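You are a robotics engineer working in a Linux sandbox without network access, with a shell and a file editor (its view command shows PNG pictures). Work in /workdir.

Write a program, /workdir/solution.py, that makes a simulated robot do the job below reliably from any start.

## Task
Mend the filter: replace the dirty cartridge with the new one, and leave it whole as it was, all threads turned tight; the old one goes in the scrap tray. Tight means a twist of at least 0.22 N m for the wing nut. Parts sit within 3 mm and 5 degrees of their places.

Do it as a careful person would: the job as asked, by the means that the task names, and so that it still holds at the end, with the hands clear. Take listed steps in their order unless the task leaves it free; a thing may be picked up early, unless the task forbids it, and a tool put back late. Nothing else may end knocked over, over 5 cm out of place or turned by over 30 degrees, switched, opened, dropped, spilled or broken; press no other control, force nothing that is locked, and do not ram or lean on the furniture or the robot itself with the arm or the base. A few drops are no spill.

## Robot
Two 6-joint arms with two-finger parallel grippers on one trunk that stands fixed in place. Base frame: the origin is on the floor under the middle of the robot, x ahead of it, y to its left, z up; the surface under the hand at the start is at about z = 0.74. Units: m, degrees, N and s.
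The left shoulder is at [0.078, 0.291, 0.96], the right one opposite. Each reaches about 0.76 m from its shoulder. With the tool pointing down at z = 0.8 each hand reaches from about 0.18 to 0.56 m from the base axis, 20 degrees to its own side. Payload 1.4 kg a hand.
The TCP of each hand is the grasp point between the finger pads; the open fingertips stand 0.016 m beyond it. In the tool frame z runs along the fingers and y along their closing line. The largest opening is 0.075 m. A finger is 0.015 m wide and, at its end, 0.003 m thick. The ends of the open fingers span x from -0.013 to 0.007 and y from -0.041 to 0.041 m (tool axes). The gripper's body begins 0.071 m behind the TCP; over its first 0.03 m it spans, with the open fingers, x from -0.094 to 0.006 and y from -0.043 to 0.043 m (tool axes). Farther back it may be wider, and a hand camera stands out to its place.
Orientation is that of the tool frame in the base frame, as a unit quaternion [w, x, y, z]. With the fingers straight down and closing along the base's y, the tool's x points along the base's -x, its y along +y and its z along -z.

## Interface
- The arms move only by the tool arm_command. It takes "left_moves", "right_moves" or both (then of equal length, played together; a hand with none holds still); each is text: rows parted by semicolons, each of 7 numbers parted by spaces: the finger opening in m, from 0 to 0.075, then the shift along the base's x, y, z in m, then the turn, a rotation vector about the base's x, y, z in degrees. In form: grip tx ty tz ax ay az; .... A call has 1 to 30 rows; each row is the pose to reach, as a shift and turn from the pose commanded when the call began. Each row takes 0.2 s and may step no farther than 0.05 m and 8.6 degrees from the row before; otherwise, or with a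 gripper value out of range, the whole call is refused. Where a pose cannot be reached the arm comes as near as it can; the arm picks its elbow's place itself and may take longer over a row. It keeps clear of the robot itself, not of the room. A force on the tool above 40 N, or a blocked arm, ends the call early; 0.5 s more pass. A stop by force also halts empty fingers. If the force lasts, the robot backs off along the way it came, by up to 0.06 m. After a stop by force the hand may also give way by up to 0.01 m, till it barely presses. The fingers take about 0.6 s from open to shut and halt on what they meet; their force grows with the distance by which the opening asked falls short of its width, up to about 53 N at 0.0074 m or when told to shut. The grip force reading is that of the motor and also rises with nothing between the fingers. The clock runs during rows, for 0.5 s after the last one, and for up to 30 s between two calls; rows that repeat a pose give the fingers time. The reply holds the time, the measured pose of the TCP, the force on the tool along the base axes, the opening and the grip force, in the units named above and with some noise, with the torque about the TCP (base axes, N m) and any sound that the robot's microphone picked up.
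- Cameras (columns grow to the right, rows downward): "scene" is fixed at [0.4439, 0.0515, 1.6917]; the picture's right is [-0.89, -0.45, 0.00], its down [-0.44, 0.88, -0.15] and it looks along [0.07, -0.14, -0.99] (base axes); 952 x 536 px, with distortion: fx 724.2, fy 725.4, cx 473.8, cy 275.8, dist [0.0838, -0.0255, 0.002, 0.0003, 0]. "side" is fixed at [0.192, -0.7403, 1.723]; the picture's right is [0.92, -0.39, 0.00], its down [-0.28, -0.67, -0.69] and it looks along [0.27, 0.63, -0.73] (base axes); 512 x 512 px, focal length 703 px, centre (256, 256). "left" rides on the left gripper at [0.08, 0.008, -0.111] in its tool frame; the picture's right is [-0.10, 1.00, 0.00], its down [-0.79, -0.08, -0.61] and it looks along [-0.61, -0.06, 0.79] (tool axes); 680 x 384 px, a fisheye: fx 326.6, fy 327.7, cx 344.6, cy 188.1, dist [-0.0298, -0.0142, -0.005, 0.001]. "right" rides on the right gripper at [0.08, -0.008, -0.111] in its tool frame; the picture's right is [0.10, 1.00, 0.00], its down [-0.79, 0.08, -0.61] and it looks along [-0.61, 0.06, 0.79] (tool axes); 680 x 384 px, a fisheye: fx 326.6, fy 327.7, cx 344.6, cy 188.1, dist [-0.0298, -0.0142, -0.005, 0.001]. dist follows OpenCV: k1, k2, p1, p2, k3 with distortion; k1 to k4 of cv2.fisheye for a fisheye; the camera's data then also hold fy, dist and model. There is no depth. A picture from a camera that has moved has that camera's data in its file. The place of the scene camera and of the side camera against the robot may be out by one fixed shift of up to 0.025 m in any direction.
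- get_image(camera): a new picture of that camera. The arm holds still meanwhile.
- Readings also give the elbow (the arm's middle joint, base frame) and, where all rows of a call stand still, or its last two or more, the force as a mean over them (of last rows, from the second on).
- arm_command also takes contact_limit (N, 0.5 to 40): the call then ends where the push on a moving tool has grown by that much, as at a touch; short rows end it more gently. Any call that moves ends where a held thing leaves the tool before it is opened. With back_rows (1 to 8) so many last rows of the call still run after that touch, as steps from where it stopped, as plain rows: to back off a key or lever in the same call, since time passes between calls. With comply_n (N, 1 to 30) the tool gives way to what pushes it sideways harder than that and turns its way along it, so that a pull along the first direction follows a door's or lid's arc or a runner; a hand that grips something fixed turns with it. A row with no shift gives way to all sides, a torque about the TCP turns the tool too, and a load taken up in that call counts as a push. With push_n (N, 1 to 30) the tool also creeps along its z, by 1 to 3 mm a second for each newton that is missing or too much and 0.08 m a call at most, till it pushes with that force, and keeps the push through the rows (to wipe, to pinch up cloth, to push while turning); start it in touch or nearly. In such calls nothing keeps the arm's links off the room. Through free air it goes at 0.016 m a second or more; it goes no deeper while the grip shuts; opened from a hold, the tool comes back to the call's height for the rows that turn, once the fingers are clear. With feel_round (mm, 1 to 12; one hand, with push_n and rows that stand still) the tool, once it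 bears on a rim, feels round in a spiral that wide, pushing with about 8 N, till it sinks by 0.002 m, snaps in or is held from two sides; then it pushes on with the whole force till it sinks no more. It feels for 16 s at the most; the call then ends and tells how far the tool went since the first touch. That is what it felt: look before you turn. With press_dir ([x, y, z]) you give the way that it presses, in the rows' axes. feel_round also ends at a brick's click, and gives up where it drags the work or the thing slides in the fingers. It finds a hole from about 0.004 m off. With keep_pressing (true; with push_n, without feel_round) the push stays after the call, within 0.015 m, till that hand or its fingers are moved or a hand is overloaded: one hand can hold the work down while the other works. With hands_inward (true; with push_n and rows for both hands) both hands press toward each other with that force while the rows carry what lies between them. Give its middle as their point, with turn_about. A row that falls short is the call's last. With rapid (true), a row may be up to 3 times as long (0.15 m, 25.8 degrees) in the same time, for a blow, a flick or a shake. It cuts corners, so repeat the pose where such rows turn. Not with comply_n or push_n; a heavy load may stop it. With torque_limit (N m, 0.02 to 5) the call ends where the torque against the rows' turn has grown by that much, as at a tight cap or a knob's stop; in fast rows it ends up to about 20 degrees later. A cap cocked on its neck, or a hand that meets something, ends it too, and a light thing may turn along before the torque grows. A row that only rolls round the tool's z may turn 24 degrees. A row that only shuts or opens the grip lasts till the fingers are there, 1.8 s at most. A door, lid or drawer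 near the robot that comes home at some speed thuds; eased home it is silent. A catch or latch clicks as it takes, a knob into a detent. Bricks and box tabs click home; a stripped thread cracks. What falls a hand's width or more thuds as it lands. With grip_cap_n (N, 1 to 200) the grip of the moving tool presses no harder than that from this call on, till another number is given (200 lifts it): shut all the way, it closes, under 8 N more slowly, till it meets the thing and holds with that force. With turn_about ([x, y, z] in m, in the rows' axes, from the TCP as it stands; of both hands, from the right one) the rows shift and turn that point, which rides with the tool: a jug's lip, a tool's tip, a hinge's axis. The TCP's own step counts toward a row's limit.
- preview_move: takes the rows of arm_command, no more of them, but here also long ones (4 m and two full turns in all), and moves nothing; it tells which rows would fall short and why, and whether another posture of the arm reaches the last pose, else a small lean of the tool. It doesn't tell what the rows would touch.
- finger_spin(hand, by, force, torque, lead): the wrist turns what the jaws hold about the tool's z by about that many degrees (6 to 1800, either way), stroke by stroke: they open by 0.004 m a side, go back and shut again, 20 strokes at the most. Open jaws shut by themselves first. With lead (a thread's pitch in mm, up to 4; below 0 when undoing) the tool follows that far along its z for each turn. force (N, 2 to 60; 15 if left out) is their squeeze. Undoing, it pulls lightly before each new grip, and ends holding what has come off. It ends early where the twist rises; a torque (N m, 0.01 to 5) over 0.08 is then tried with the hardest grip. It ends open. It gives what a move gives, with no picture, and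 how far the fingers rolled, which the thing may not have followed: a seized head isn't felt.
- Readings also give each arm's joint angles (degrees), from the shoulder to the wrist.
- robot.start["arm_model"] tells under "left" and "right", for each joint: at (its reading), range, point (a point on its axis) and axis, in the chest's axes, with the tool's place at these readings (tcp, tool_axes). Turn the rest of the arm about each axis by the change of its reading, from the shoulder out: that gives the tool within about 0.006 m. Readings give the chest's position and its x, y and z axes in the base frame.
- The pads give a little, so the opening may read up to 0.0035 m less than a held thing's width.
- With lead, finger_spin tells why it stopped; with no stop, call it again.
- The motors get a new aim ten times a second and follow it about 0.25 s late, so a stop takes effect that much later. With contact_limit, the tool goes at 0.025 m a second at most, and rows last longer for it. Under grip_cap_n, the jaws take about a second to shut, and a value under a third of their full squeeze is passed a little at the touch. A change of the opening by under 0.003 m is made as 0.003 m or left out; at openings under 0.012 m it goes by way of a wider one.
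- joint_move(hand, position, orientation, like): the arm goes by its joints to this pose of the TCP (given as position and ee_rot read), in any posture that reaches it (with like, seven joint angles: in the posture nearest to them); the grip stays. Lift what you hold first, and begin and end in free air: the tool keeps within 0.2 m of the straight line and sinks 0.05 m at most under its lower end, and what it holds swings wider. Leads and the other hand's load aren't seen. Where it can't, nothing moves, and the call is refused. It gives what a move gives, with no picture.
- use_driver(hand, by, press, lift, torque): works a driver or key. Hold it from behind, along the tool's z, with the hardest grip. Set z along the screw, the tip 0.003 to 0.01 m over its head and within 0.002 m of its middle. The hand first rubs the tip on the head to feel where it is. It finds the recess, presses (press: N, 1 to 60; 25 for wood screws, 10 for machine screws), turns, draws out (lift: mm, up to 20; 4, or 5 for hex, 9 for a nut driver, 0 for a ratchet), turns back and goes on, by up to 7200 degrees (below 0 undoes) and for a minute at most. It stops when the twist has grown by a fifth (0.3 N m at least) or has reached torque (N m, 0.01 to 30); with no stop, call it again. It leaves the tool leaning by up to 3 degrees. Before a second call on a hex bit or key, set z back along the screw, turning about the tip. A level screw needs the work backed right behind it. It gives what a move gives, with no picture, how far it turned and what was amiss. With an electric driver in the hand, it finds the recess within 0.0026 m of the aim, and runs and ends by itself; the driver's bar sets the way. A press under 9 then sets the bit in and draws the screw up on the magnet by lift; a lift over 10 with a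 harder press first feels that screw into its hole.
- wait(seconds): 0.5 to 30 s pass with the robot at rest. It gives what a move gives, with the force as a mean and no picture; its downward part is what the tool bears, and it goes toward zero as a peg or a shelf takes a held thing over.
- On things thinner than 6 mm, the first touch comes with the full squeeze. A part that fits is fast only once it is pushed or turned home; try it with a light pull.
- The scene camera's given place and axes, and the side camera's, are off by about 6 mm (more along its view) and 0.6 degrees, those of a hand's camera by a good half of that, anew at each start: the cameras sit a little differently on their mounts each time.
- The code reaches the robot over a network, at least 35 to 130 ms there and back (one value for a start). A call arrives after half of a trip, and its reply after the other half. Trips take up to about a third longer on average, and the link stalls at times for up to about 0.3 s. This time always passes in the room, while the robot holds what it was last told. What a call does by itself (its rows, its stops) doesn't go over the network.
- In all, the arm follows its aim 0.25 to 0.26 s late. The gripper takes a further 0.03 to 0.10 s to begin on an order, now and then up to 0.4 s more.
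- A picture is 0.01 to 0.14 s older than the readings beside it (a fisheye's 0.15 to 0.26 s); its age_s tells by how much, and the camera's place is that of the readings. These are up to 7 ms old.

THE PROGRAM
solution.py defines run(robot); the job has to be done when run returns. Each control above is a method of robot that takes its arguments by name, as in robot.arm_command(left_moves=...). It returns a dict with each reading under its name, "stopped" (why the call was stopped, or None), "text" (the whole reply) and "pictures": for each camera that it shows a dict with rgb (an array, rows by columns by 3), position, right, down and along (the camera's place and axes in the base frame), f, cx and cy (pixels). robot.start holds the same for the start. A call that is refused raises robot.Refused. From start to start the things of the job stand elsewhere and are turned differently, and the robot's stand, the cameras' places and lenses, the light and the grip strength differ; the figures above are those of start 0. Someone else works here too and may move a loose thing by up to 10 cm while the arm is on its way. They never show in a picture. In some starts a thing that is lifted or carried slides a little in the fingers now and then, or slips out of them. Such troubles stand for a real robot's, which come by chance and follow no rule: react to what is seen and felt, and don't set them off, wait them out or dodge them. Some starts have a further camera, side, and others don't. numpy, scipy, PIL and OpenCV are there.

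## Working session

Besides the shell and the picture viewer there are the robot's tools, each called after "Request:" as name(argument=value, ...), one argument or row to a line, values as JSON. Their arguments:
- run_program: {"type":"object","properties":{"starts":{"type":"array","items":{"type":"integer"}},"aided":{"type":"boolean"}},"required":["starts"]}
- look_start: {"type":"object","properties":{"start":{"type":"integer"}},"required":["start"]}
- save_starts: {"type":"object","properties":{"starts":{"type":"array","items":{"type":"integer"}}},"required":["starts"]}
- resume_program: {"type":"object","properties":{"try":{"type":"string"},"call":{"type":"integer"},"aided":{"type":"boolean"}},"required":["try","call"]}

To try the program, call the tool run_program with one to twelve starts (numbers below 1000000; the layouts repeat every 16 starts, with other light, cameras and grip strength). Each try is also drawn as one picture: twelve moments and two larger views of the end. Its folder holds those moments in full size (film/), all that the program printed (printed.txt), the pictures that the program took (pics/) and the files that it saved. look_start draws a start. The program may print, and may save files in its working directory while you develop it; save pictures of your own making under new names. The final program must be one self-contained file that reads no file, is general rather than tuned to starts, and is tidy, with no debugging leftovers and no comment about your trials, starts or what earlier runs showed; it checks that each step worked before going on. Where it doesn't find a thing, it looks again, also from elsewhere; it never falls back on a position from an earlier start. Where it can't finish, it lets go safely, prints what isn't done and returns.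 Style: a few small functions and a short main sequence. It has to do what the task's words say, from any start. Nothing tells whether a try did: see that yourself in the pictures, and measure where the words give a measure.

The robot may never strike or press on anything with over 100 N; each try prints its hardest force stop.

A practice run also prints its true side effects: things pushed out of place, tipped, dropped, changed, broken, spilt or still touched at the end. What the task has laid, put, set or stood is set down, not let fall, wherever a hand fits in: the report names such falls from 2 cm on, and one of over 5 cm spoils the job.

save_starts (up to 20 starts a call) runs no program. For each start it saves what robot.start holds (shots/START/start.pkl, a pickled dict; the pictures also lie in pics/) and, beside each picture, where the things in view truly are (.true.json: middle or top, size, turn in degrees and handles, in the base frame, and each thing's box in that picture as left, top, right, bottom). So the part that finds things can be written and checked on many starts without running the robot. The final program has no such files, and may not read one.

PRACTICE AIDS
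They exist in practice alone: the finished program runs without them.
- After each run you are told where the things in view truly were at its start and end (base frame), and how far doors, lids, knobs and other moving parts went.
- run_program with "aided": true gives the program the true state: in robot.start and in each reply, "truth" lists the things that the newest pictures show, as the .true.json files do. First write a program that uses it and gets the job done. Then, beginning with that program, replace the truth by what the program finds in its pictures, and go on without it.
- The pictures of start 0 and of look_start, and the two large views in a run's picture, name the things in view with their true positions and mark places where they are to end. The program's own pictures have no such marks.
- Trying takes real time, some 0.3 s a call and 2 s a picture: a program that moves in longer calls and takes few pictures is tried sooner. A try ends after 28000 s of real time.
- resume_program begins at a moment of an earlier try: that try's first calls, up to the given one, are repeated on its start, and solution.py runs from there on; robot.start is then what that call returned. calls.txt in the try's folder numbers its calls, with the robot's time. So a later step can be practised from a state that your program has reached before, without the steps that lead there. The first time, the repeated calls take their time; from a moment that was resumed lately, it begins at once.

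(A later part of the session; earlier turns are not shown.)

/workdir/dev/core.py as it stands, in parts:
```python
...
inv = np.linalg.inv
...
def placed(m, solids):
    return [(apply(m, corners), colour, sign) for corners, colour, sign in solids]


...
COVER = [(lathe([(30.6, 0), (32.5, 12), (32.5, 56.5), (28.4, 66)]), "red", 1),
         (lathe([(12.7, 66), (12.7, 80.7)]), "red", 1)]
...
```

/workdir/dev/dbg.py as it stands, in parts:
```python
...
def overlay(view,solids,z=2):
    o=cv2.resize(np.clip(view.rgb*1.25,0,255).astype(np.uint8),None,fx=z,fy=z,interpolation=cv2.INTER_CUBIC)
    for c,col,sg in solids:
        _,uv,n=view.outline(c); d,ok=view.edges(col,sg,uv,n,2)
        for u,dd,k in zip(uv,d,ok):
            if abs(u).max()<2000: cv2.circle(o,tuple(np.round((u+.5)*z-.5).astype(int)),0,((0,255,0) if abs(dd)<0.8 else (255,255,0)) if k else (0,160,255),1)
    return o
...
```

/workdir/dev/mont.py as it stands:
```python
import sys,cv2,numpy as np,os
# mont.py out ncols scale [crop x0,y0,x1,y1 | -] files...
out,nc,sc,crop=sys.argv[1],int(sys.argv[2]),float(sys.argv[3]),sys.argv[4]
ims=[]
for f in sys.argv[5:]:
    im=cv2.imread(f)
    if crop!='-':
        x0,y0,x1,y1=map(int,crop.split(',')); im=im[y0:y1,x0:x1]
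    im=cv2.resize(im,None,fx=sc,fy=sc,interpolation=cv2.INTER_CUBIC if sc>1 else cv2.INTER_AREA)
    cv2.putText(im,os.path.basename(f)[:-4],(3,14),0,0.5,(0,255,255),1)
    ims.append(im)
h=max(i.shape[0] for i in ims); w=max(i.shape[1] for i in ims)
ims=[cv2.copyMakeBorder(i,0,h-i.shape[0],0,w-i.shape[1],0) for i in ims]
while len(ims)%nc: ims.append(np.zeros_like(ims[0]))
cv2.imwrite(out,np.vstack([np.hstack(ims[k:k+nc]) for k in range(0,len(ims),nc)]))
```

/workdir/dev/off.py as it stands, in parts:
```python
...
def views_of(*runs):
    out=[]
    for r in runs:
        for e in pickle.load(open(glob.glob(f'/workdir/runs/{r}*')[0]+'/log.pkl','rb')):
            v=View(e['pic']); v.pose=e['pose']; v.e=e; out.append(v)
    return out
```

```bash
cd /workdir/runs/011_start0; cut -c1-150 printed.txt | head -190; python3 ../../dev/mont.py /tmp/m.jpg 4 0.45 280,0,1080,560 d0*.jpg
```

```text
  [425] spot new cartridge [ 61.07 120.12   0.04] share 0.36 marks 0.53 err [-0.96  2.13  0.04] tilt 0.1/0 25
  [428] spot new cartridge [ 61.82 120.02  -0.13] share 0.43 marks 0.37 err [-0.19  2.01 -0.13] tilt 0.0/0 25
      lower [ 0.09 -0.38 40.73] [ 0.1  -0.11 -0.06] lag 1.4 st 0.0 open 75.1 F[-6.5  2.  -0.3] T[-0.04 -0.12  0.07]
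      lower [-0.64  0.02 36.95] [ 0.14  0.22 -0.07] lag 1.6 st 0.0 open 75.1 F[-0.9  0.9  1. ] T[0.03 0.   0.03]
      lower [ 1.39  0.57 34.22] [-0.1  -0.23  0.12] lag 2.9 st 0.0 open 75.1 F[-7.   2.6  2.3] T[ 0.04 -0.01  0.06]
      lower [ 1.03 -1.04 30.93] [-0.06 -0.24  0.01] lag 3.7 st 0.0 open 75.1 F[0.8 0.6 1.4] T[ 0.02  0.04 -0.04]
      lower [ 0.09 -0.36 27.42] [-0.03  0.02  0.02] lag 4.2 st 0.0 open 75.1 F[-2.1  1.3  0. ] T[ 0.01 -0.08  0.02]
      lower [ 0.28 -0.16 24.64] [-0.03  0.02  0.02] lag 5.4 st 0.0 open 75.1 F[ 0.8 -0.4  1.4] T[-0.02  0.05  0.  ]
      lower [-0.61 -0.32 20.39] [0.11 0.11 0.04] lag 5.1 st 0.0 open 75.1 F[ 1.2 -0.2  0.8] T[-0.01  0.04  0.  ]
      lower [-0.92  0.06 14.58] [-0.    0.01 -0.09] lag 3.3 st 0.0 open 75.1 F[ 2.  -0.9  0.3] T[0.   0.03 0.05]
      lower [-0.21  0.35 12.56] [-0.02 -0.09 -0.08] lag 5.2 st 0.0 open 75.1 F[ 0.6 -0.2  1.4] T[0.06 0.01 0.04]
      lower [-1.96  0.47  6.5 ] [ 0.07  0.59 -0.08] lag 2.3 st 0.0 open 75.1 F[-2.6  0.8  0.6] T[ 0.06 -0.01  0.01]
      lower [ 1.86 -0.51  6.88] [-0.07 -0.45 -0.09] lag 4.6 st 2.2 open 75.1 F[0.4 0.7 1.2] T[0.04 0.03 0.03]
      lower [ 0.22 -0.49  4.  ] [-0.01 -0.1  -0.08] lag 3.5 st 0.0 open 75.1 F[-2.4  0.1  0. ] T[-0.01 -0.01 -0.02]
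      lower [ 0.52 -0.2   3.1 ] [-0.02 -0.13 -0.1 ] lag 4.3 st 0.0 open 75.1 F[0.1 0.  1.1] T[-0.02 -0.01  0.  ]
      lower [ 0.1  -0.    0.95] [-0.    0.02 -0.09] lag 3.7 st 0.0 open 75.1 F[0.8 0.1 1.3] T[0.06 0.05 0.  ]
      lower [-0.62  0.58 -1.16] [-0.04  0.27  0.26] lag 2.7 st 0.0 open 75.1 F[ 4.3 -2.3 -1. ] T[-0.04  0.    0.02]
gripped open 45.9 F[ 0.8 -0.7  0.3] T[-0.02  0.    0.02]
  [447] hold new cartridge [ 54.26 120.43  11.34] share 0.40 marks 0.38 err [-0.03  1.25 -0.67] tilt 1.9/1 [0.56 0.11 0.76 0.   0.41 0.03]
  [451] hold new cartridge [ -1.69   2.82 142.98] share 0.38 marks 0.21 err [-0.24  0.07 -0.03] tilt 1.6/2 [-0.38  0.31 -1.2  -1.11 -2.2   0.21]
      lower [-0.36  1.44 75.46] [0.28 0.38 0.  ] lag -0.5 st 0.0 open 45.5 F[-1.3  1.7 -0.9] T[-0.03  0.01  0.02]
      lower [-0.12 -0.27 70.92] [0.27 0.27 0.01] lag -1.1 st 0.0 open 45.5 F[-3.5  2.6 -1. ] T[-0.03  0.02 -0.04]
      lower [ 0.06  0.23 65.55] [0.07 0.09 0.11] lag -2.5 st 0.0 open 45.5 F[ 2.5 -1.3  0.2] T[0.03 0.01 0.  ]
      lower [ 0.1  -0.52 62.24] [-0.02 -0.26  0.09] lag -1.7 st 0.0 open 45.5 F[ 1.3 -1.4 -0.3] T[0.03 0.04 0.  ]
      lower [ 0.2  -1.52 60.91] [-0.31 -0.2  -0.22] lag 1.1 st 0.0 open 45.5 F[-7.1  4.6  0.1] T[ 0.06  0.08 -0.02]
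      lower [ 0.66 -0.52 58.47] [-0.2  -0.09 -0.06] lag 2.7 st 0.0 open 45.5 F[1.3 0.  0.9] T[-0.01  0.04  0.01]
      lower [-1.08  0.14 53.29] [ 0.03  0.2  -0.17] lag 1.4 st 0.0 open 45.5 F[-3.1  1.8 -0.2] T[-0.03 -0.05 -0.03]
      lower [-0.07 -0.23 48.57] [-0.    0.09 -0.16] lag 0.7 st 0.0 open 45.5 F[ 0.9 -0.8 -0.1] T[-0.04  0.03 -0.01]
      lower [-0.39  0.29 44.78] [-0.03  0.09 -0.05] lag 0.9 st 0.0 open 45.5 F[0.7 0.  0.8] T[-0.02  0.05 -0.03]
      lower [-0.37  0.01 42.61] [-0.08 -0.12 -0.04] lag 2.7 st 0.0 open 45.5 F[-0.1  1.   0.1] T[ 0.    0.03 -0.01]
      lower [-1.4   0.64 37.66] [-0.08 -0.01  0.06] lag 1.8 st 0.0 open 45.5 F[-0.7  0.2 -0.1] T[-0.04 -0.02 -0.03]
      lower [-1.   -0.07 32.97] [0.24 0.16 0.01] lag 1.0 st 0.0 open 45.5 F[-3.4  3.5  0.3] T[ 0.03  0.04 -0.02]
      lower [ 0.53 -1.03 28.25] [0.19 0.05 0.13] lag 0.3 st 0.0 open 45.5 F[-0.8  1.4  0.6] T[-0.02  0.06  0.01]
      lower [ 0.49 -0.24 23.32] [ 0.02 -0.01  0.22] lag -0.6 st 0.0 open 45.5 F[ 0.6 -0.5  0.6] T[0.01 0.02 0.05]
      lower [ 0.61 -0.23 21.15] [-0.05 -0.25  0.2 ] lag 1.3 st 0.0 open 45.5 F[ 0.3 -0.3 -0.1] T[0.02 0.04 0.02]
      lower [ 0.76  0.46 18.3 ] [-0.07 -0.12 -0.15] lag 2.5 st 0.0 open 45.5 F[ 0.2 -0.1  0.4] T[0.02 0.04 0.05]
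      lower [ 0.03  1.1  13.76] [ 0.07 -0.04 -0.14] lag 1.9 st 0.0 open 45.5 F[ 0.4 -0.8  0.7] T[0.03 0.02 0.07]
      lower [0.23 0.92 9.97] [ 0.07 -0.04 -0.14] lag 1.8 st 0.0 open 45.5 F[-0.1 -0.1  1.2] T[-0.01  0.04  0.03]
      lower [1.03 0.84 6.19] [ 0.07 -0.04 -0.14] lag 0.7 st 0.0 open 45.5 F[-4.   2.4  1.3] T[0.02 0.04 0.07]
      lower [-0.55  0.19  3.68] [-0.03 -0.02 -0.16] lag -0.2 st 0.0 open 45.5 F[ 1.  -1.6  0.2] T[ 0.04  0.01 -0.03]
      lower [-1.16  0.21  2.46] [-0.02  0.23  0.19] lag 0.2 st 0.0 open 45.5 F[ 1.7 -0.3  0.5] T[0.01 0.01 0.03]
      lower [-1.26 -0.26  0.4 ] [0.03 0.33 0.07] lag -0.4 st 0.0 open 45.5 F[ 0.5 -0.4  1.1] T[ 0.1   0.07 -0.02]
  [475] hold new cartridge [-2.25  0.29 58.58] share 0.35 marks 0.31 err [-1.24  1.2  -0.43] tilt 0.2/0 [ 0.18 -0.17 -0.1   0.02 -0.3  -0.11]
      lower [-1.16  1.13 23.19] [0.25 0.33 0.03] lag -0.5 st 0.0 open 45.5 F[-8.1  4.1 -0.3] T[ 0.05 -0.07  0.09]
      lower [-1.34  0.38 20.14] [ 0.31  0.43 -0.08] lag -1.0 st 0.0 open 45.5 F[-2.6  1.6 -0.5] T[0.03 0.03 0.04]
      lower [ 1.86 -1.74 20.59] [-0.21 -0.52 -0.02] lag 1.6 st 2.4 open 45.5 F[0.3 0.2 0.1] T[-0.01  0.01 -0.03]
      lower [ 0.48  0.03 17.74] [-0.21 -0.03 -0.03] lag 0.8 st 0.0 open 45.5 F[-0.6 -0.7 -0.2] T[ 0.02 -0.01  0.02]
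      lower [ 0.47  0.32 16.65] [-0.21 -0.03 -0.03] lag 1.3 st 0.0 open 45.5 F[-2.9  1.9 -0.4] T[ 0.03 -0.03  0.02]
      lower [-0.52 -0.21 15.13] [-0.01  0.14 -0.13] lag 1.4 st 0.0 open 45.5 F[-0.9  1.   0.7] T[ 0.02  0.02 -0.02]
      lower [-0.53 -0.11 14.08] [ 0.03  0.28 -0.11] lag 1.8 st 0.0 open 45.5 F[-1.   0.2  0.5] T[-0.02  0.01 -0.01]
      lower [ 0.41  0.31 12.77] [ 0.18 -0.24  0.3 ] lag 2.2 st 0.0 open 45.5 F[-0.3 -0.6  0.6] T[0.03 0.03 0.02]
      lower [ 0.51  0.4  12.47] [ 0.17 -0.24  0.3 ] lag 3.5 st 2.0 open 45.5 F[-0.8  0.2  1.2] T[-0.03  0.   -0.03]
      lower [ 0.5   0.89 11.43] [ 0.13 -0.37  0.27] lag 4.1 st 0.0 open 45.5 F[ 0.8 -0.1  0.5] T[ 0.06  0.05 -0.01]
      lower [0.2  0.24 9.02] [ 0.21 -0.13  0.29] lag 3.2 st 0.0 open 45.5 F[-0.7  0.   0.2] T[ 0.07  0.07 -0.01]
      lower [-0.12  0.65  5.61] [0.26 0.09 0.28] lag 1.3 st 0.0 open 45.5 F[-1.1  0.4  1.2] T[ 0.07  0.05 -0.02]
      lower [-0.08 -0.2   4.38] [ 0.35 -0.06  0.31] lag 2.1 st 0.0 open 45.5 F[-7.3  4.4  1.8] T[ 0.07  0.09 -0.04]
      lower [0.3  0.16 4.58] [ 0.24 -0.02  0.29] lag 4.6 st 2.9 open 45.5 F[ 1.2 -1.   2.2] T[ 0.02  0.09 -0.03]
      lower [ 0.22 -0.03  4.04] [ 0.23 -0.13  0.18] lag 6.3 st 5.7 open 45.5 F[-0.2  0.5  4.4] T[-0.04  0.03 -0.06]
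      lower [0.31 0.17 4.04] [ 0.23 -0.13  0.18] lag 8.7 st 8.7 open 45.5 F[ 0.6 -0.4  4.3] T[ 0.01  0.07 -0.02]
foot at [ 0.39  0.31 29.04]
  [493] hold new cartridge [-0.15  0.04 29.64] share 0.30 marks 0.34 err [-0.15  0.89 -0.36] tilt 0.4/0 [ 0.03 -0.01 -0.01  0.09  0.15  0.03]
('new cartridge', [500.0, 50.0, 792.0], -133.0, 0)
CHECKPOINT cartridge call 497
  [502] spot spring [-100.1   -44.45   -0.05] share 0.57 marks 0.53 err [-2.11  1.55 -0.05] tilt 0.0/0 50
  [505] spot spring [-100.08  -45.14   -0.33] share 0.61 marks 0.42 err [-2.07  0.86 -0.33] tilt 0.0/0 50
      lower [ 1.07 -0.44 32.25] [-0.25 -0.24 -0.14] lag 4.3 st 0.0 open 53.3 F[0.  0.7 1.5] T[ 0.04 -0.03  0.04]
      lower [-0.52  0.22 27.52] [-0.19 -0.12 -0.11] lag 3.6 st 0.0 open 53.3 F[-0.2 -0.5  0.1] T[ 0.04  0.03 -0.02]
      lower [-1.29  0.23 23.34] [0.17 0.02 0.34] lag 3.3 st 0.0 open 53.3 F[-0.3  0.8  1.7] T[ 0.    0.02 -0.04]
      lower [-0.36  1.01 18.  ] [0.13 0.14 0.06] lag 2.0 st 0.0 open 53.3 F[-1.9  0.8  1.1] T[ 0.04 -0.01  0.01]
      lower [-1.03  0.3  14.19] [ 0.35  0.29 -0.04] lag 2.0 st 0.0 open 53.3 F[-1.   0.2  1.6] T[ 0.01 -0.03 -0.01]
      lower [ 2.01 -1.36 11.58] [-0.15 -0.26  0.03] lag 3.3 st 0.0 open 53.3 F[ 0.2 -0.6  1.2] T[0.02 0.04 0.04]
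      lower [ 1.31 -0.73  8.1 ] [-0.15 -0.26  0.03] lag 3.0 st 0.0 open 53.3 F[-0.3  0.   0.7] T[0.02 0.02 0.  ]
      lower [0.09 0.11 6.08] [-0.08 -0.02  0.16] lag 3.1 st 0.0 open 53.3 F[-0.7  1.2  1.1] T[ 0.04 -0.01  0.06]
      lower [-0.58  0.03  5.57] [-0.06 -0.06  0.01] lag 4.3 st 0.0 open 53.3 F[ 0.2 -0.8  0.7] T[ 0.09  0.03 -0.02]
      lower [-0.45  0.92  3.66] [0.02 0.18 0.04] lag 3.9 st 0.0 open 53.3 F[-0.2 -0.2  0.9] T[ 0.06 -0.01  0.04]
      lower [-0.8   0.77  0.55] [ 0.13 -0.01 -0.18] lag 2.4 st 0.0 open 53.3 F[ 0.5 -0.8  2. ] T[0.07 0.04 0.07]
gripped open 22.9 F[-0.9  2.2  1. ] T[-0.04 -0.02 -0.02]
  [520] hold spring [-102.66  -41.95   13.07] share 0.55 marks 0.36 err [-1.47  0.77 -0.94] tilt 2.1/1 [ 0.05 -0.16 -0.08  1.02  0.42 -0.28]
  [524] hold spring [  0.32  -1.88 149.53] share 0.52 marks 0.14 err [ 0.27  0.12 -0.48] tilt 0.3/1 [ 0.81 -0.55 -0.5   0.06 -0.23 -0.11]
      lower [ 1.32 -0.73 72.93] [-0.29 -0.13 -0.22] lag 2.5 st 0.0 open 22.9 F[-2.8  0.7 -0.4] T[ 0.03 -0.06 -0.02]
      lower [-0.59  0.65 69.14] [ 0.17 -0.01  0.1 ] lag 2.7 st 0.0 open 22.9 F[ 0.7 -1.   1. ] T[ 0.01  0.04 -0.01]
      lower [-1.31  0.98 65.88] [0.2  0.09 0.09] lag 2.3 st 0.0 open 22.9 F[ 0.3 -0.7  0.7] T[ 0.    0.02 -0.02]
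      lower [-0.48  0.07 65.6 ] [ 0.01 -0.08  0.19] lag 4.2 st 2.6 open 22.9 F[-1.3  0.4  0.2] T[-0.04  0.03 -0.06]
      lower [-0.86  0.78 60.98] [0.05 0.51 0.17] lag 1.4 st 0.0 open 22.9 F[-1.8  0.3  0.2] T[-0.01 -0.01  0.  ]
      lower [ 1.41 -0.73 61.3 ] [-0.1  -0.05  0.17] lag 3.4 st 2.0 open 22.9 F[ 0.5 -0.9  0.9] T[-0.01  0.01 -0.01]
      lower [-0.03 -0.09 57.68] [-0.02  0.16  0.05] lag 1.3 st 0.0 open 22.9 F[ 0.6 -1.1  0. ] T[0.01 0.04 0.01]
      lower [-0.12  0.02 56.44] [-0.07  0.06  0.16] lag 1.7 st 0.0 open 22.9 F[ 1.2 -1.1  0.1] T[0.01 0.02 0.03]
      lower [ 0.09 -0.08 55.61] [-0.1  -0.05  0.17] lag 2.5 st 0.0 open 22.9 F[ 1.1 -0.4  1.5] T[0.   0.06 0.05]
      lower [ 0.5  -0.49 55.16] [-0.22 -0.16  0.01] lag 3.7 st 0.0 open 22.9 F[-0.3  0.5  1.1] T[-0.01  0.04  0.01]
      lower [ 0.7  -0.77 52.37] [-0.22 -0.16  0.01] lag 2.5 st 0.0 open 22.9 F[ 1.5 -1.5  0.5] T[ 0.02  0.06 -0.02]
      lower [ 0.09 -0.55 50.87] [-0.22 -0.16  0.01] lag 2.6 st 0.0 open 22.9 F[0.7 0.6 0.9] T[0.02 0.04 0.  ]
      lower [ 0.8  -0.56 49.94] [-0.28 -0.26  0.13] lag 3.6 st 0.0 open 22.9 F[ 0.3 -0.7  1.2] T[0.01 0.03 0.  ]
      lower [-0.29 -0.62 47.74] [-0.27 -0.26  0.13] lag 3.6 st 0.0 open 22.9 F[ 1.1 -0.9  0.7] T[ 0.02  0.06 -0.01]
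      lower [-0.1  -0.42 45.14] [-0.28 -0.26  0.13] lag 3.7 st 0.0 open 22.9 F[ 0.7 -0.8  1.2] T[0.11 0.06 0.  ]
      lower [ 0.1  -0.3  41.22] [-0.31 -0.37  0.13] lag 3.3 st 0.0 open 22.9 F[ 0.1 -0.1  1.4] T[0.01 0.04 0.02]
      lower [ 0.28 -0.37 36.57] [-0.28 -0.26  0.13] lag 2.6 st 0.0 open 22.9 F[0.4 0.4 0.9] T[0.01 0.06 0.01]
      lower [ 0.46 -0.35 33.31] [-0.22 -0.16  0.01] lag 3.3 st 0.0 open 22.9 F[0.3 0.5 0.6] T[ 0.02  0.02 -0.01]
      lower [ 0.47 -0.91 29.52] [-0.22 -0.16  0.01] lag 3.5 st 0.0 open 22.9 F[0.7 1.3 0.8] T[ 0.05  0.02 -0.01]
      lower [ 0.27 -0.69 26.09] [-0.25 -0.27  0.02] lag 4.1 st 0.0 open 22.9 F[ 0.2 -0.7  1.5] T[0.05 0.05 0.02]
      lower [ 0.25 -0.48 22.13] [-0.33 -0.13 -0.01] lag 4.1 st 0.0 open 22.9 F[-1.2 -0.3  1.2] T[0.02 0.03 0.  ]
      lower [ 1.04 -0.58 18.24] [-0.36 -0.12  0.1 ] lag 4.2 st 0.0 open 22.9 F[-0.3 -0.5  0.2] T[0.   0.   0.02]
      lower [ 0.44 -0.73 14.55] [-0.33 -0.13 -0.01] lag 4.5 st 0.0 open 22.9 F[-0.5 -0.2  0.4] T[-0.02  0.01  0.01]
      lower [ 0.84 -1.1  10.07] [-0.33 -0.13 -0.01] lag 4.0 st 0.0 open 22.9 F[-0.8 -0.8  0.9] T[0.02 0.04 0.02]
      lower [ 0.54 -1.08  7.37] [-0.33 -0.13 -0.01] lag 5.3 st 0.0 open 22.9 F[ 0.4 -0.1  1.1] T[0.   0.01 0.01]
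      lower [ 0.74 -1.06  3.85] [-0.36 -0.24 -0.  ] lag 5.8 st 0.0 open 22.9 F[0.3 0.2 2.4] T[ 0.09  0.09 -0.01]
      lower [ 0.75 -1.25  3.55] [-0.36 -0.24 -0.  ] lag 9.0 st 4.4 open 22.9 F[ 1.1 -1.8  5.4] T[0.11 0.15 0.04]
      lower [ 0.86 -1.45  3.42] [-0.38 -0.34  0.  ] lag 12.1 st 8.4 open 22.9 F[ 2.1 -0.6  6.8] T[0.09 0.14 0.03]
foot at [ 1.   -1.6  72.47]
  [554] hold spring [ 0.49  0.13 73.86] share 0.56 marks 0.28 err [-0.49  0.18 -0.14] tilt 0.3/1 [ 0.14 -0.16 -0.1   0.05  0.53  0.09]
('filter spring', [501.0, 50.0, 823.0], -87.0, 0)
CHECKPOINT spring call 558
  [563] spot cover [-192.94  -74.34   -0.01] share 0.54 marks 0.56 err [-2.95  1.61  0.49] tilt 0.1/0 25
  [566] spot cover [-192.78  -74.98   -0.16] share 0.39 marks 0.49 err [-2.81  0.99  0.34] tilt 0.1/0 25
      lower [ 0.18  0.13 60.94] [ 0.04  0.01 -0.08] lag 2.7 st 0.0 open 74.7 F[-0.6  0.6  0.6] T[ 0.06 -0.01  0.01]
      lower [ 1.32 -1.68 58.61] [-0.35 -0.19 -0.04] lag 4.5 st 0.0 open 74.7 F[-0.7 -0.2  1.4] T[ 0.03  0.03 -0.01]
      lower [ 0.52 -1.22 55.1 ] [-0.2   0.02 -0.11] lag 5.0 st 0.0 open 74.7 F[-0.5  0.5  1.3] T[0.05 0.01 0.  ]
      lower [-0.4  -1.5  50.67] [ 0.06 -0.01 -0.08] lag 4.5 st 0.0 open 74.7 F[0.4 0.8 0.9] T[ 0.    0.04 -0.03]
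      lower [-0.67 -0.46 47.17] [ 0.08 -0.15  0.05] lag 5.0 st 0.0 open 74.7 F[ 1.  -1.9  0.3] T[-0.02  0.04 -0.01]
      lower [-0.11  0.28 41.65] [ 0.14 -0.02  0.1 ] lag 3.4 st 0.0 open 74.7 F[-0.6 -1.2  1.6] T[ 0.03  0.01 -0.01]
      lower [-0.33  0.89 37.44] [-0.06  0.1   0.06] lag 3.2 st 0.0 open 74.7 F[-0.2  0.3  1.3] T[0.03 0.02 0.01]
      lower [ 0.5  -0.26 33.46] [-0.06  0.1   0.06] lag 3.2 st 0.0 open 74.7 F[-0.4  0.7  0.3] T[ 0.06 -0.04  0.02]
      lower [-0.46  0.5  29.37] [-0.08  0.07  0.  ] lag 3.1 st 0.0 open 74.7 F[-0.2  1.3  0.2] T[ 0.01  0.01 -0.01]
      lower [-1.11 -0.41 25.05] [ 0.06  0.25 -0.12] lag 2.8 st 0.0 open 74.7 F[0.8 0.7 2. ] T[ 0.13  0.04 -0.01]
      lower [ 0.73 -0.32 21.91] [0.14 0.24 0.06] lag 3.5 st 0.0 open 74.7 F[0.  0.6 3. ] T[0.08 0.03 0.04]
      lower [ 0.54 -0.48 18.16] [-0.13 -0.29  0.05] lag 3.8 st 0.0 open 74.7 F[ 0.2 -0.6  0.2] T[0.07 0.01 0.04]
      lower [-0.52  0.38 13.78] [-0.12 -0.29  0.05] lag 3.5 st 0.0 open 74.7 F[-0.1  0.7  1.3] T[ 0.01  0.   -0.02]
      lower [-0.94  1.29  8.39] [0.32 0.01 0.01] lag 1.7 st 0.0 open 74.7 F[-0.4  0.6  0.7] T[0.02 0.04 0.02]
      lower [-1.01  0.54  6.12] [ 0.37  0.1  -0.  ] lag 1.6 st 0.0 open 74.7 F[-2.9  5.   0.9] T[-0.06 -0.02  0.02]
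      lower [ 0.95 -1.4   5.7 ] [-0.48  0.04 -0.04] lag 2.9 st 0.0 open 74.7 F[-0.8  0.2  0.1] T[ 0.07 -0.01  0.03]
      lower [ 0.65 -0.77  4.55] [-0.33  0.09 -0.03] lag 3.4 st 0.0 open 74.7 F[-0.3  0.   1.4] T[-0.01  0.    0.  ]
      lower [0.48 0.38 2.99] [-0.08 -0.18  0.04] lag 3.5 st 0.0 open 74.7 F[-0.2  0.1  0.3] T[0.01 0.03 0.05]
      lower [0.24 0.9  1.77] [ 0.06  0.04 -0.02] lag 3.8 st 0.0 open 74.7 F[0.2 0.3 1.2] T[ 0.    0.01 -0.01]
      lower [-0.14  0.85  0.15] [ 0.27  0.17 -0.02] lag 3.7 st 0.0 open 74.7 F[ 0.2 -0.2  0.6] T[0.01 0.04 0.  ]
gripped open 64.4 F[ 0.3 -1.5  1.2] T[0.07 0.1  0.  ]
  [590] hold cover [-201.36  -64.17    8.09] share 0.31 marks 0.49 err [-2.31  0.11 -2.64] tilt 6.0/2 [ 1.13 -1.41 -1.7   3.46  1.65 -0.08]
  [594] hold cover [ -6.39   3.64 144.44] share 0.31 marks 0.11 err [-1.    0.76 -2.09] tilt 2.3/2 [ 0.24 -0.33  0.35  0.57  0.93 -0.12]
      lower [-2.08  0.46 40.45] [ 0.51  0.7  -0.01] lag -9.1 st 0.0 open 64.4 F[-5.1  3.2 -3.7] T[ 0.   -0.02 -0.07]
      lower [ 0.17  0.86 36.19] [-0.01 -0.02  0.14] lag -9.4 st 0.0 open 64.4 F[ 0.5  0.8 -2. ] T[0.   0.01 0.02]
      lower [ 1.23 -0.63 34.88] [-0.18 -0.34 -0.  ] lag -6.6 st 0.0 open 64.4 F[ 0.6 -0.7 -0.2] T[ 0.03 -0.01 -0.01]
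      lower [ 0.02 -0.29 30.81] [-0.15 -0.24 -0.01] lag -6.5 st 0.0 open 64.4 F[ 1.2 -1.2 -0.5] T[0.05 0.04 0.03]
      lower [-0.62  0.25 28.4 ] [ 0.03 -0.03  0.03] lag -4.9 st 0.0 open 64.4 F[-3.   1.4 -2.4] T[ 0.01 -0.03 -0.02]
      lower [-0.26  0.46 25.01] [0.11 0.29 0.01] lag -4.4 st 0.0 open 64.4 F[ 0.1  0.  -0.9] T[ 0.03 -0.02  0.03]
      lower [ 0.32 -0.72 20.53] [-0.15 -0.24 -0.01] lag -4.8 st 0.0 open 64.4 F[-0.5  0.1 -0.8] T[ 0.02  0.03 -0.03]
      lower [ 0.9   0.55 16.6 ] [-0.22 -0.33  0.11] lag -4.6 st 0.0 open 64.4 F[-8.8  4.6 -3.2] T[-0.04 -0.1   0.1 ]
      lower [-0.74 -0.33 13.09] [ 0.12  0.17 -0.09] lag -4.2 st 0.0 open 64.4 F[-1.2  0.5 -1.6] T[ 0.02 -0.03 -0.01]
      lower [ 0.96 -0.38 11.72] [-0.08  0.01  0.01] lag -2.0 st 0.0 open 64.4 F[-0.2  0.9 -0.9] T[ 0.   -0.02 -0.02]
      lower [0.05 0.15 8.16] [-0.05  0.11  0.  ] lag -2.5 st 0.0 open 64.4 F[ 0.1 -0.2  0. ] T[-0.01  0.04 -0.03]
      lower [ 0.18 -0.52  5.63] [-0.08  0.    0.01] lag -2.9 st 0.0 open 64.4 F[1.1 0.1 0.1] T[ 0.03  0.03 -0.02]
      lower [-0.93 -0.06  2.48] [ 0.2   0.03 -0.05] lag -4.4 st 0.0 open 64.4 F[ 1.4 -0.8  0. ] T[0.   0.02 0.02]
      lower [-0.33  0.31  1.04] [ 0.02 -0.06  0.  ] lag -4.3 st 0.0 open 64.4 F[ 1.8 -2.1 -0.8] T[0.03 0.08 0.  ]
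      lower [ 0.4  -0.3   0.87] [-0.07 -0.27  0.13] lag -3.1 st 1.5 open 64.4 F[-0.4 -0.3 -0.1] T[0.01 0.03 0.  ]
      lower [-0.04  0.21 -1.15] [ 0.03 -0.03  0.03] lag -4.0 st 0.0 open 64.4 F[-0.3  0.1 -0.7] T[0.01 0.03 0.03]
  [612] hold cover [ 0.63  0.91 84.24] share 0.29 marks 0.18 err [ 0.34 -0.38 -2.26] tilt 0.6/5 [ 0.64 -0.65 -1.32  0.23 -0.38 -0.27]
      lower [-1.52  0.94 49.75] [ 0.1   0.39 -0.05] lag -2.5 st 0.0 open 64.4 F[1.2 0.  0.4] T[ 0.04  0.05 -0.01]
      lower [-1.77  0.42 44.63] [ 0.29  0.18 -0.02] lag -5.7 st 0.0 open 64.4 F[-3.   2.6 -1.4] T[ 0.    0.01 -0.06]
      lower [-1.51  1.18 43.76] [ 0.2   0.32 -0.05] lag -5.0 st 0.0 open 64.4 F[-2.6  1.2 -0.7] T[ 0.02 -0.02  0.01]
      lower [ 1.5  -0.4  44.07] [-0.3  -0.51  0.  ] lag -3.0 st 2.0 open 64.4 F[ 0.4  0.4 -0.4] T[ 0.05 -0.03  0.03]
      lower [ 0.44  0.45 41.03] [-0.06 -0.06  0.06] lag -4.4 st 0.0 open 64.4 F[-3.   2.  -1.7] T[-0.01 -0.05 -0.02]
      lower [ 0.53  0.07 40.27] [ 0.    0.04 -0.06] lag -3.6 st 0.0 open 64.4 F[-1.4  0.6 -0.4] T[ 0.03 -0.01  0.02]
      lower [ 0.66 -0.52 39.33] [-0.03 -0.1  -0.08] lag -2.9 st 0.0 open 64.4 F[ 0.   0.1 -0.2] T[ 0.03  0.01 -0.03]
      lower [ 0.23 -0.08 36.61] [0.12 0.12 0.07] lag -4.1 st 0.0 open 64.4 F[-4.4  1.3 -1.7] T[ 0.05  0.03 -0.01]
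      lower [ 0.64 -0.21 36.77] [-0.02  0.04  0.05] lag -2.3 st 2.0 open 64.4 F[-0.3  0.5  0.3] T[0.05 0.01 0.02]
      lower [ 0.95 -0.3  33.98] [-0.03  0.04  0.05] lag -3.5 st 0.0 open 64.4 F[ 0.   0.7 -1.1] T[ 0.03  0.   -0.02]
      lower [ 1.57 -0.8  33.44] [-0.06 -0.1   0.03] lag -1.8 st 0.0 open 64.4 F[-0.9  0.   0.5] T[ 0.02  0.02 -0.03]
      lower [ 1.85 -0.41 32.74] [-0.07 -0.09  0.03] lag -0.2 st 0.0 open 64.4 F[ 1.  -0.2 -0.2] T[0.1  0.07 0.02]
      lower [ 1.8  -1.09 30.98] [-0.12 -0.31  0.04] lag 0.5 st 0.0 open 64.4 F[ 1.5 -0.1  1.1] T[ 0.09  0.17 -0.02]
      lower [ 1.49 -1.08 28.88] [-0.23 -0.27  0.02] lag 1.4 st 0.0 open 64.4 F[-0.3 -0.1  1.4] T[ 0.12  0.18 -0.04]
      lower [ 1.14 -1.93 24.94] [-0.23 -0.42 -0.11] lag 1.0 st 0.0 open 64.4 F[-7.3  4.   0. ] T[ 0.03  0.08 -0.04]
      lower [ 2.02 -1.08 20.84] [-0.38 -0.38 -0.03] lag 0.9 st 0.0 open 64.4 F[ 0.3 -0.6  0.4] T[ 0.1   0.14 -0.01]
      lower [ 2.01 -1.6  13.44] [-0.2  -0.17  0.01] lag -2.6 st 0.0 open 64.4 F[ 0.5  0.  -0.6] T[ 0.    0.02 -0.01]
      lower [ 1.74 -2.08 11.3 ] [-0.31 -0.29 -0.15] lag -0.7 st 0.0 open 64.4 F[-0.1  0.6 -0.8] T[ 0.04  0.1  -0.04]
      lower [ 1.74 -2.18 11.  ] [-0.31 -0.29 -0.15] lag 3.0 st 5.0 open 64.4 F[-1.7  0.1  1.5] T[0.06 0.15 0.  ]
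      lower [ 1.95 -2.28 10.57] [-0.34 -0.39 -0.14] lag 6.6 st 10.0 open 64.4 F[0.  0.3 3.1] T[ 0.08  0.19 -0.04]
foot at [ 2.32 -2.63 35.64]
  [634] hold cover [ 0.19 -0.06 36.16] share 0.29 marks 0.25 err [ 0.58 -0.76 -1.45] tilt 4.1/4 [ 1.87 -1.17  0.12  2.6   3.76 -0.23]
('finned filter cover', [500.0, 50.0, 810.0], -90.0, 0)
CHECKPOINT cover call 638
  [643] spot wing nut [-112.64   32.3    -0.07] share 0.54 marks 0.49 err [-1.65  1.3  -0.07] tilt 0.0/0 150
  [646] spot wing nut [-112.97   32.23   -0.32] share 0.58 marks 0.40 err [-1.97  1.23 -0.32] tilt 0.0/0 150
      lower [ 0.99  0.43 34.01] [ 0.11 -0.14  0.16] lag 3.5 st 0.0 open 68.8 F[0.3 0.2 0.7] T[0.   0.04 0.02]
      lower [-0.4  -0.   29.74] [ 0.18  0.29 -0.23] lag 3.1 st 0.0 open 68.8 F[-0.8  0.5  1.6] T[0.05 0.   0.06]
      lower [ 0.75 -0.73 27.01] [-0.26 -0.28 -0.02] lag 4.5 st 0.0 open 68.8 F[0.1 0.  2.1] T[0.07 0.   0.  ]
      lower [-0.65  0.23 22.29] [ 0.11  0.1  -0.08] lag 3.7 st 0.0 open 68.8 F[ 0.  -0.3  0.1] T[0.03 0.   0.01]
      lower [-0.36  0.34 18.63] [ 0.14  0.21 -0.09] lag 3.9 st 0.0 open 68.8 F[ 0.2 -0.2  0.7] T[0.02 0.03 0.01]
      lower [ 0.7  -0.44 14.73] [ 0.02 -0.14  0.  ] lag 4.0 st 0.0 open 68.8 F[-0.6  1.3  1.2] T[0.01 0.03 0.  ]
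      lower [-0.79  0.3  10.97] [ 0.06 -0.01  0.03] lag 4.2 st 0.0 open 68.8 F[ 1.2 -0.3  1.5] T[ 0.04  0.02 -0.01]
      lower [-0.48  0.21  7.48] [ 0.06 -0.01  0.03] lag 3.6 st 0.0 open 68.8 F[0.3 1.2 0.2] T[-0.01  0.02 -0.01]
      lower [-0.09  0.31  5.39] [ 0.06 -0.    0.03] lag 3.5 st 0.0 open 68.8 F[-1.4  1.   0.5] T[ 0.05 -0.01 -0.01]
      lower [ 0.05 -0.37  4.65] [ 0.02 -0.14  0.  ] lag 4.4 st 0.0 open 68.8 F[0.  0.  1.1] T[0.03 0.03 0.02]
      lower [ 0.31 -0.31  3.56] [-0.17  0.04 -0.04] lag 4.9 st 0.0 open 68.8 F[-0.3  0.3  0.6] T[0.04 0.02 0.  ]
```

View /tmp/m.jpg

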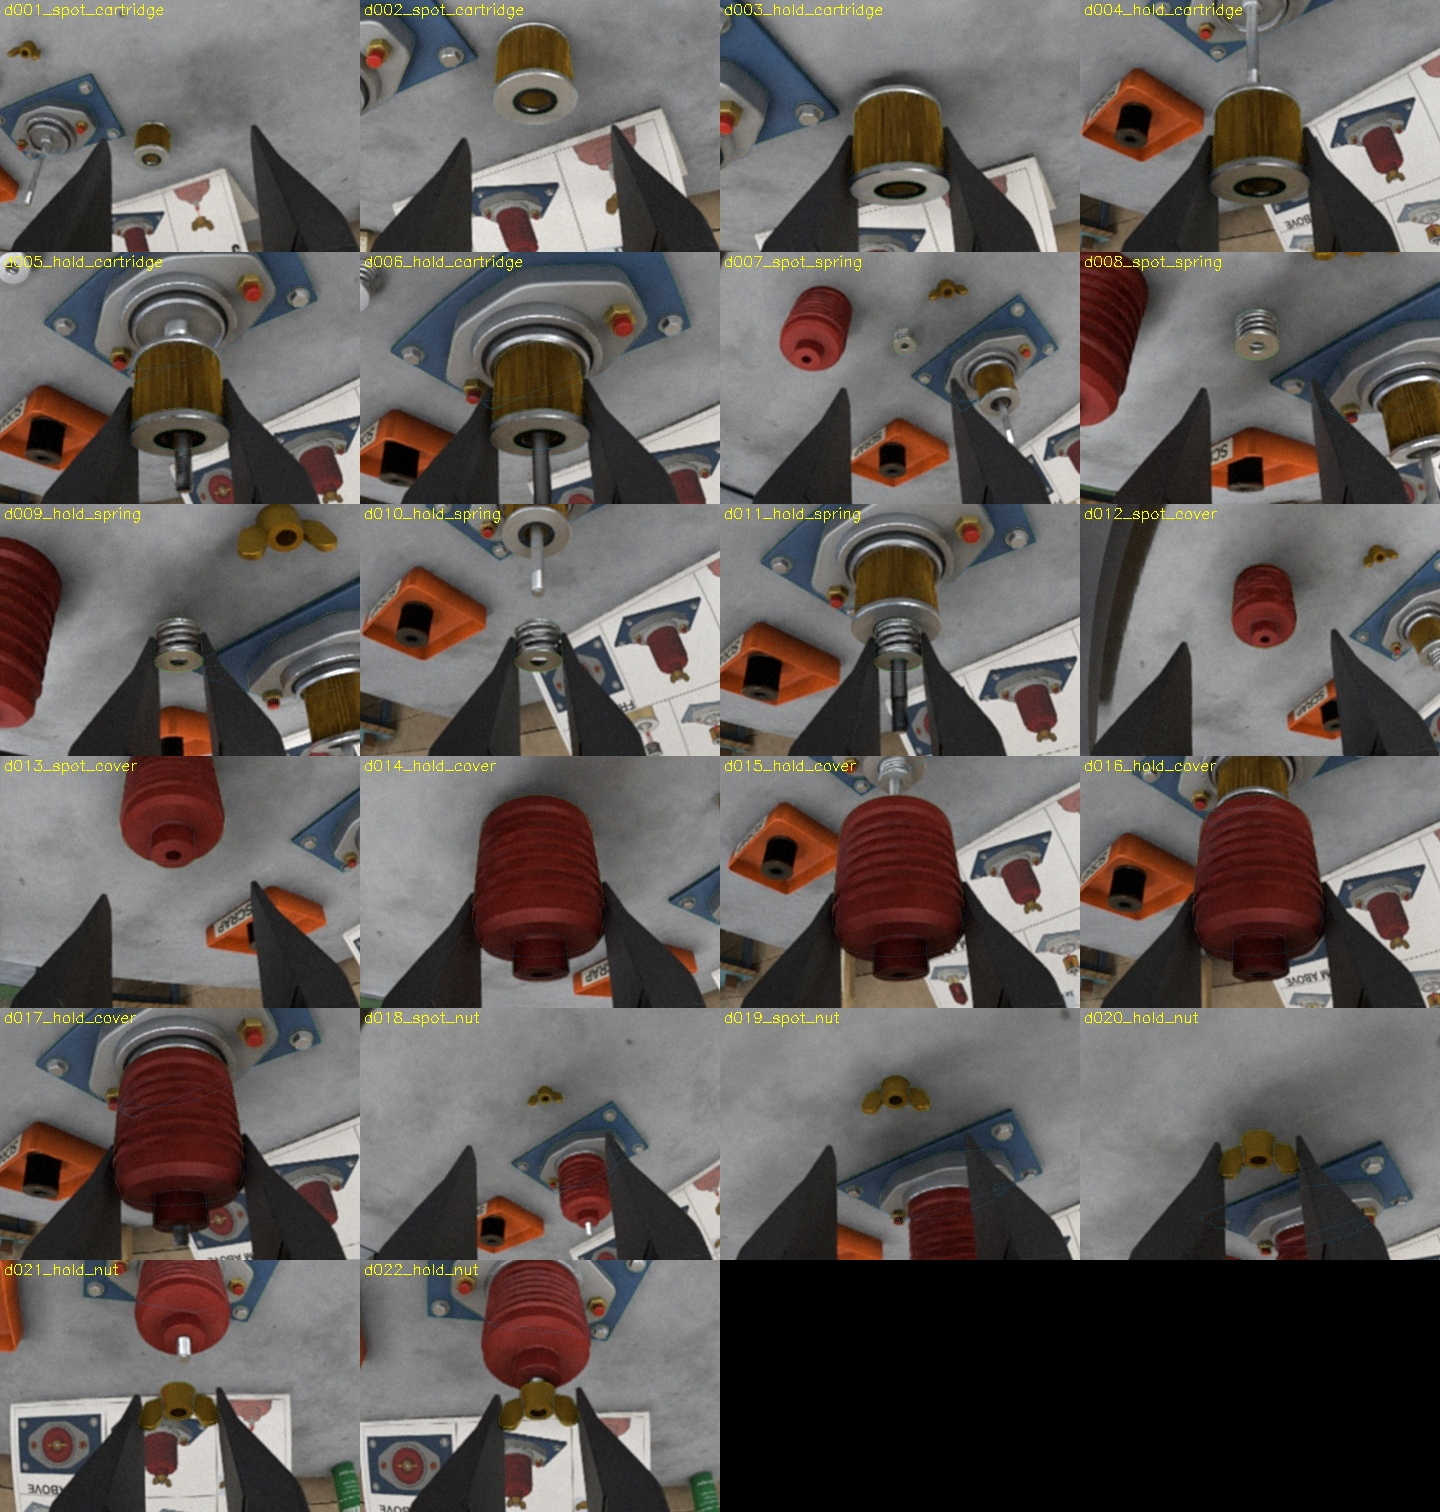

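```bash
cd /workdir/dev; cat > /tmp/z.py <<'E'
exec(open('/workdir/dev/off.py').read())
vs=views_of('011')
ims=[]
for i in (13,15):
    v=vs[i]
    v.rgb=v.rgb*1.6
    o=overlay(v,placed(inv(v.pose)@v.e['at'],COVER),5)
    ims.append(o[300:1320,1250:2150])
cv2.imwrite('/tmp/m.jpg',np.hstack(ims)[...,::-1],[1,92])
E
python3 /tmp/z.py
```

```text
(no output)
```

View /tmp/m.jpg

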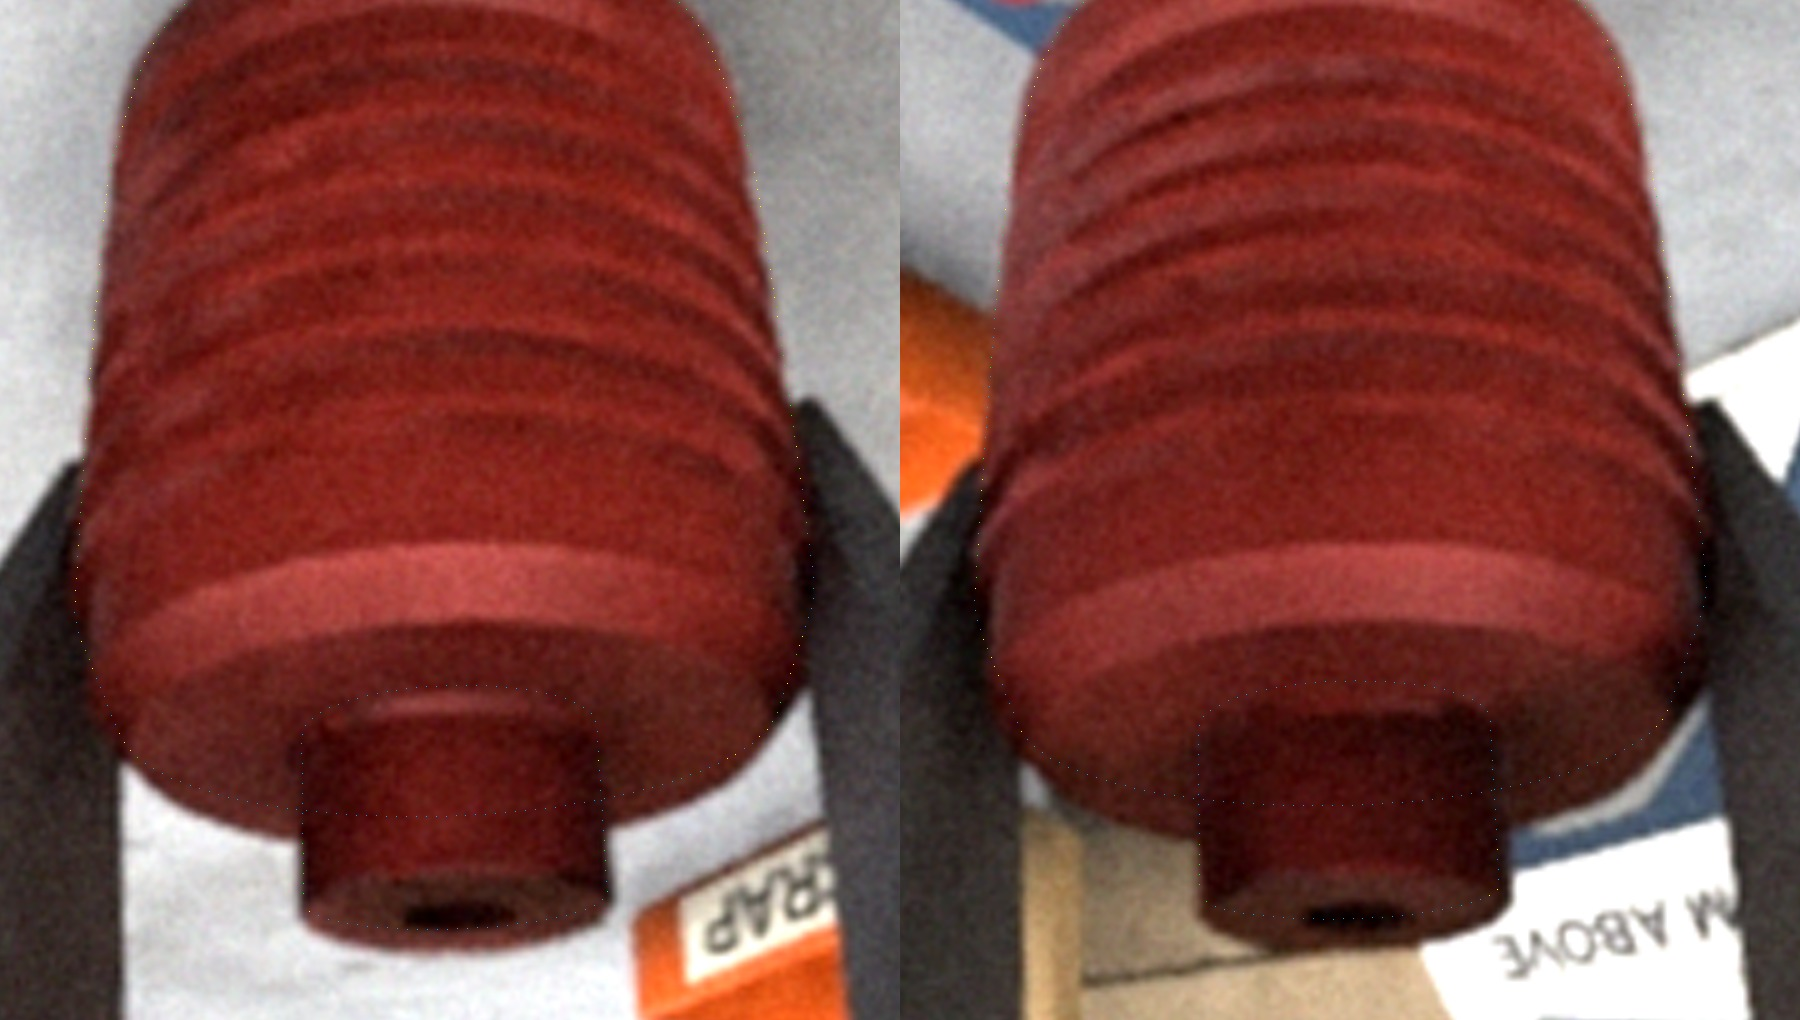

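```bash
cd /workdir/dev; cat > /tmp/z.py <<'E'
exec(open('/workdir/dev/off.py').read())
vs=views_of('011')
v=vs[13]
for x in (341,295,385):
    print(x)
    for y in list(range(243,256)) if x==341 else range(216,232):
        print(y,v.rgb[y,x].round(),round(v.channel['red'][y,x]),round(v.total[y,x]),round(v.channel['red'][y,x]/v.total[y,x],2))
E
python3 /tmp/z.py
```

```text
341
243 [13.  3.  3.] 10 33 0.3
244 [13.  1.  0.] 11 38 0.27
245 [22.  6.  3.] 12 55 0.21
246 [38. 17. 14.] 17 81 0.21
247 [49. 24. 20.] 18 107 0.17
248 [56. 32. 28.] 18 135 0.13
249 [66. 45. 42.] 17 177 0.1
250 [85. 70. 69.] 14 235 0.06
251 [101.  93.  93.] 8 293 0.03
252 [111. 109. 110.] 2 335 0.01
253 [116. 117. 116.] 0 356 0.0
254 [118. 119. 119.] 0 367 0.0
255 [118. 120. 119.] 0 374 0.0
295
216 [44. 18. 15.] 22 94 0.24
217 [43. 16. 15.] 26 94 0.28
218 [45. 18. 19.] 27 96 0.28
219 [44. 19. 16.] 21 98 0.22
220 [45. 21. 16.] 17 100 0.17
221 [47. 21. 18.] 21 100 0.21
222 [44. 19. 18.] 23 104 0.22
223 [44. 20. 19.] 22 124 0.18
224 [57. 39. 39.] 18 176 0.1
225 [92. 82. 81.] 9 253 0.04
226 [114. 111. 109.] 1 323 0.0
227 [122. 121. 119.] 0 362 0.0
228 [121. 121. 123.] 0 375 0.0
229 [119. 120. 123.] 0 374 0.0
230 [118. 120. 119.] 0 369 0.0
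231 [114. 114. 113.] 0 361 0.0
385
216 [44. 21. 16.] 16 91 0.18
217 [42. 16. 13.] 22 90 0.25
218 [43. 19. 14.] 17 90 0.19
219 [42. 18. 15.] 20 99 0.2
220 [45. 25. 23.] 17 131 0.13
221 [63. 50. 49.] 12 189 0.07
222 [89. 83. 85.] 6 257 0.02
223 [106. 105. 109.] 1 309 0.0
224 [109. 110. 112.] 0 330 0.0
225 [103. 105. 107.] 0 331 0.0
226 [102. 102. 106.] 0 324 0.0
227 [ 97.  97. 101.] 0 318 0.0
228 [ 97.  99. 101.] 0 313 0.0
229 [96. 99. 99.] 0 307 0.0
230 [92. 94. 95.] 0 299 0.0
231 [87. 88. 89.] 0 291 0.0
```

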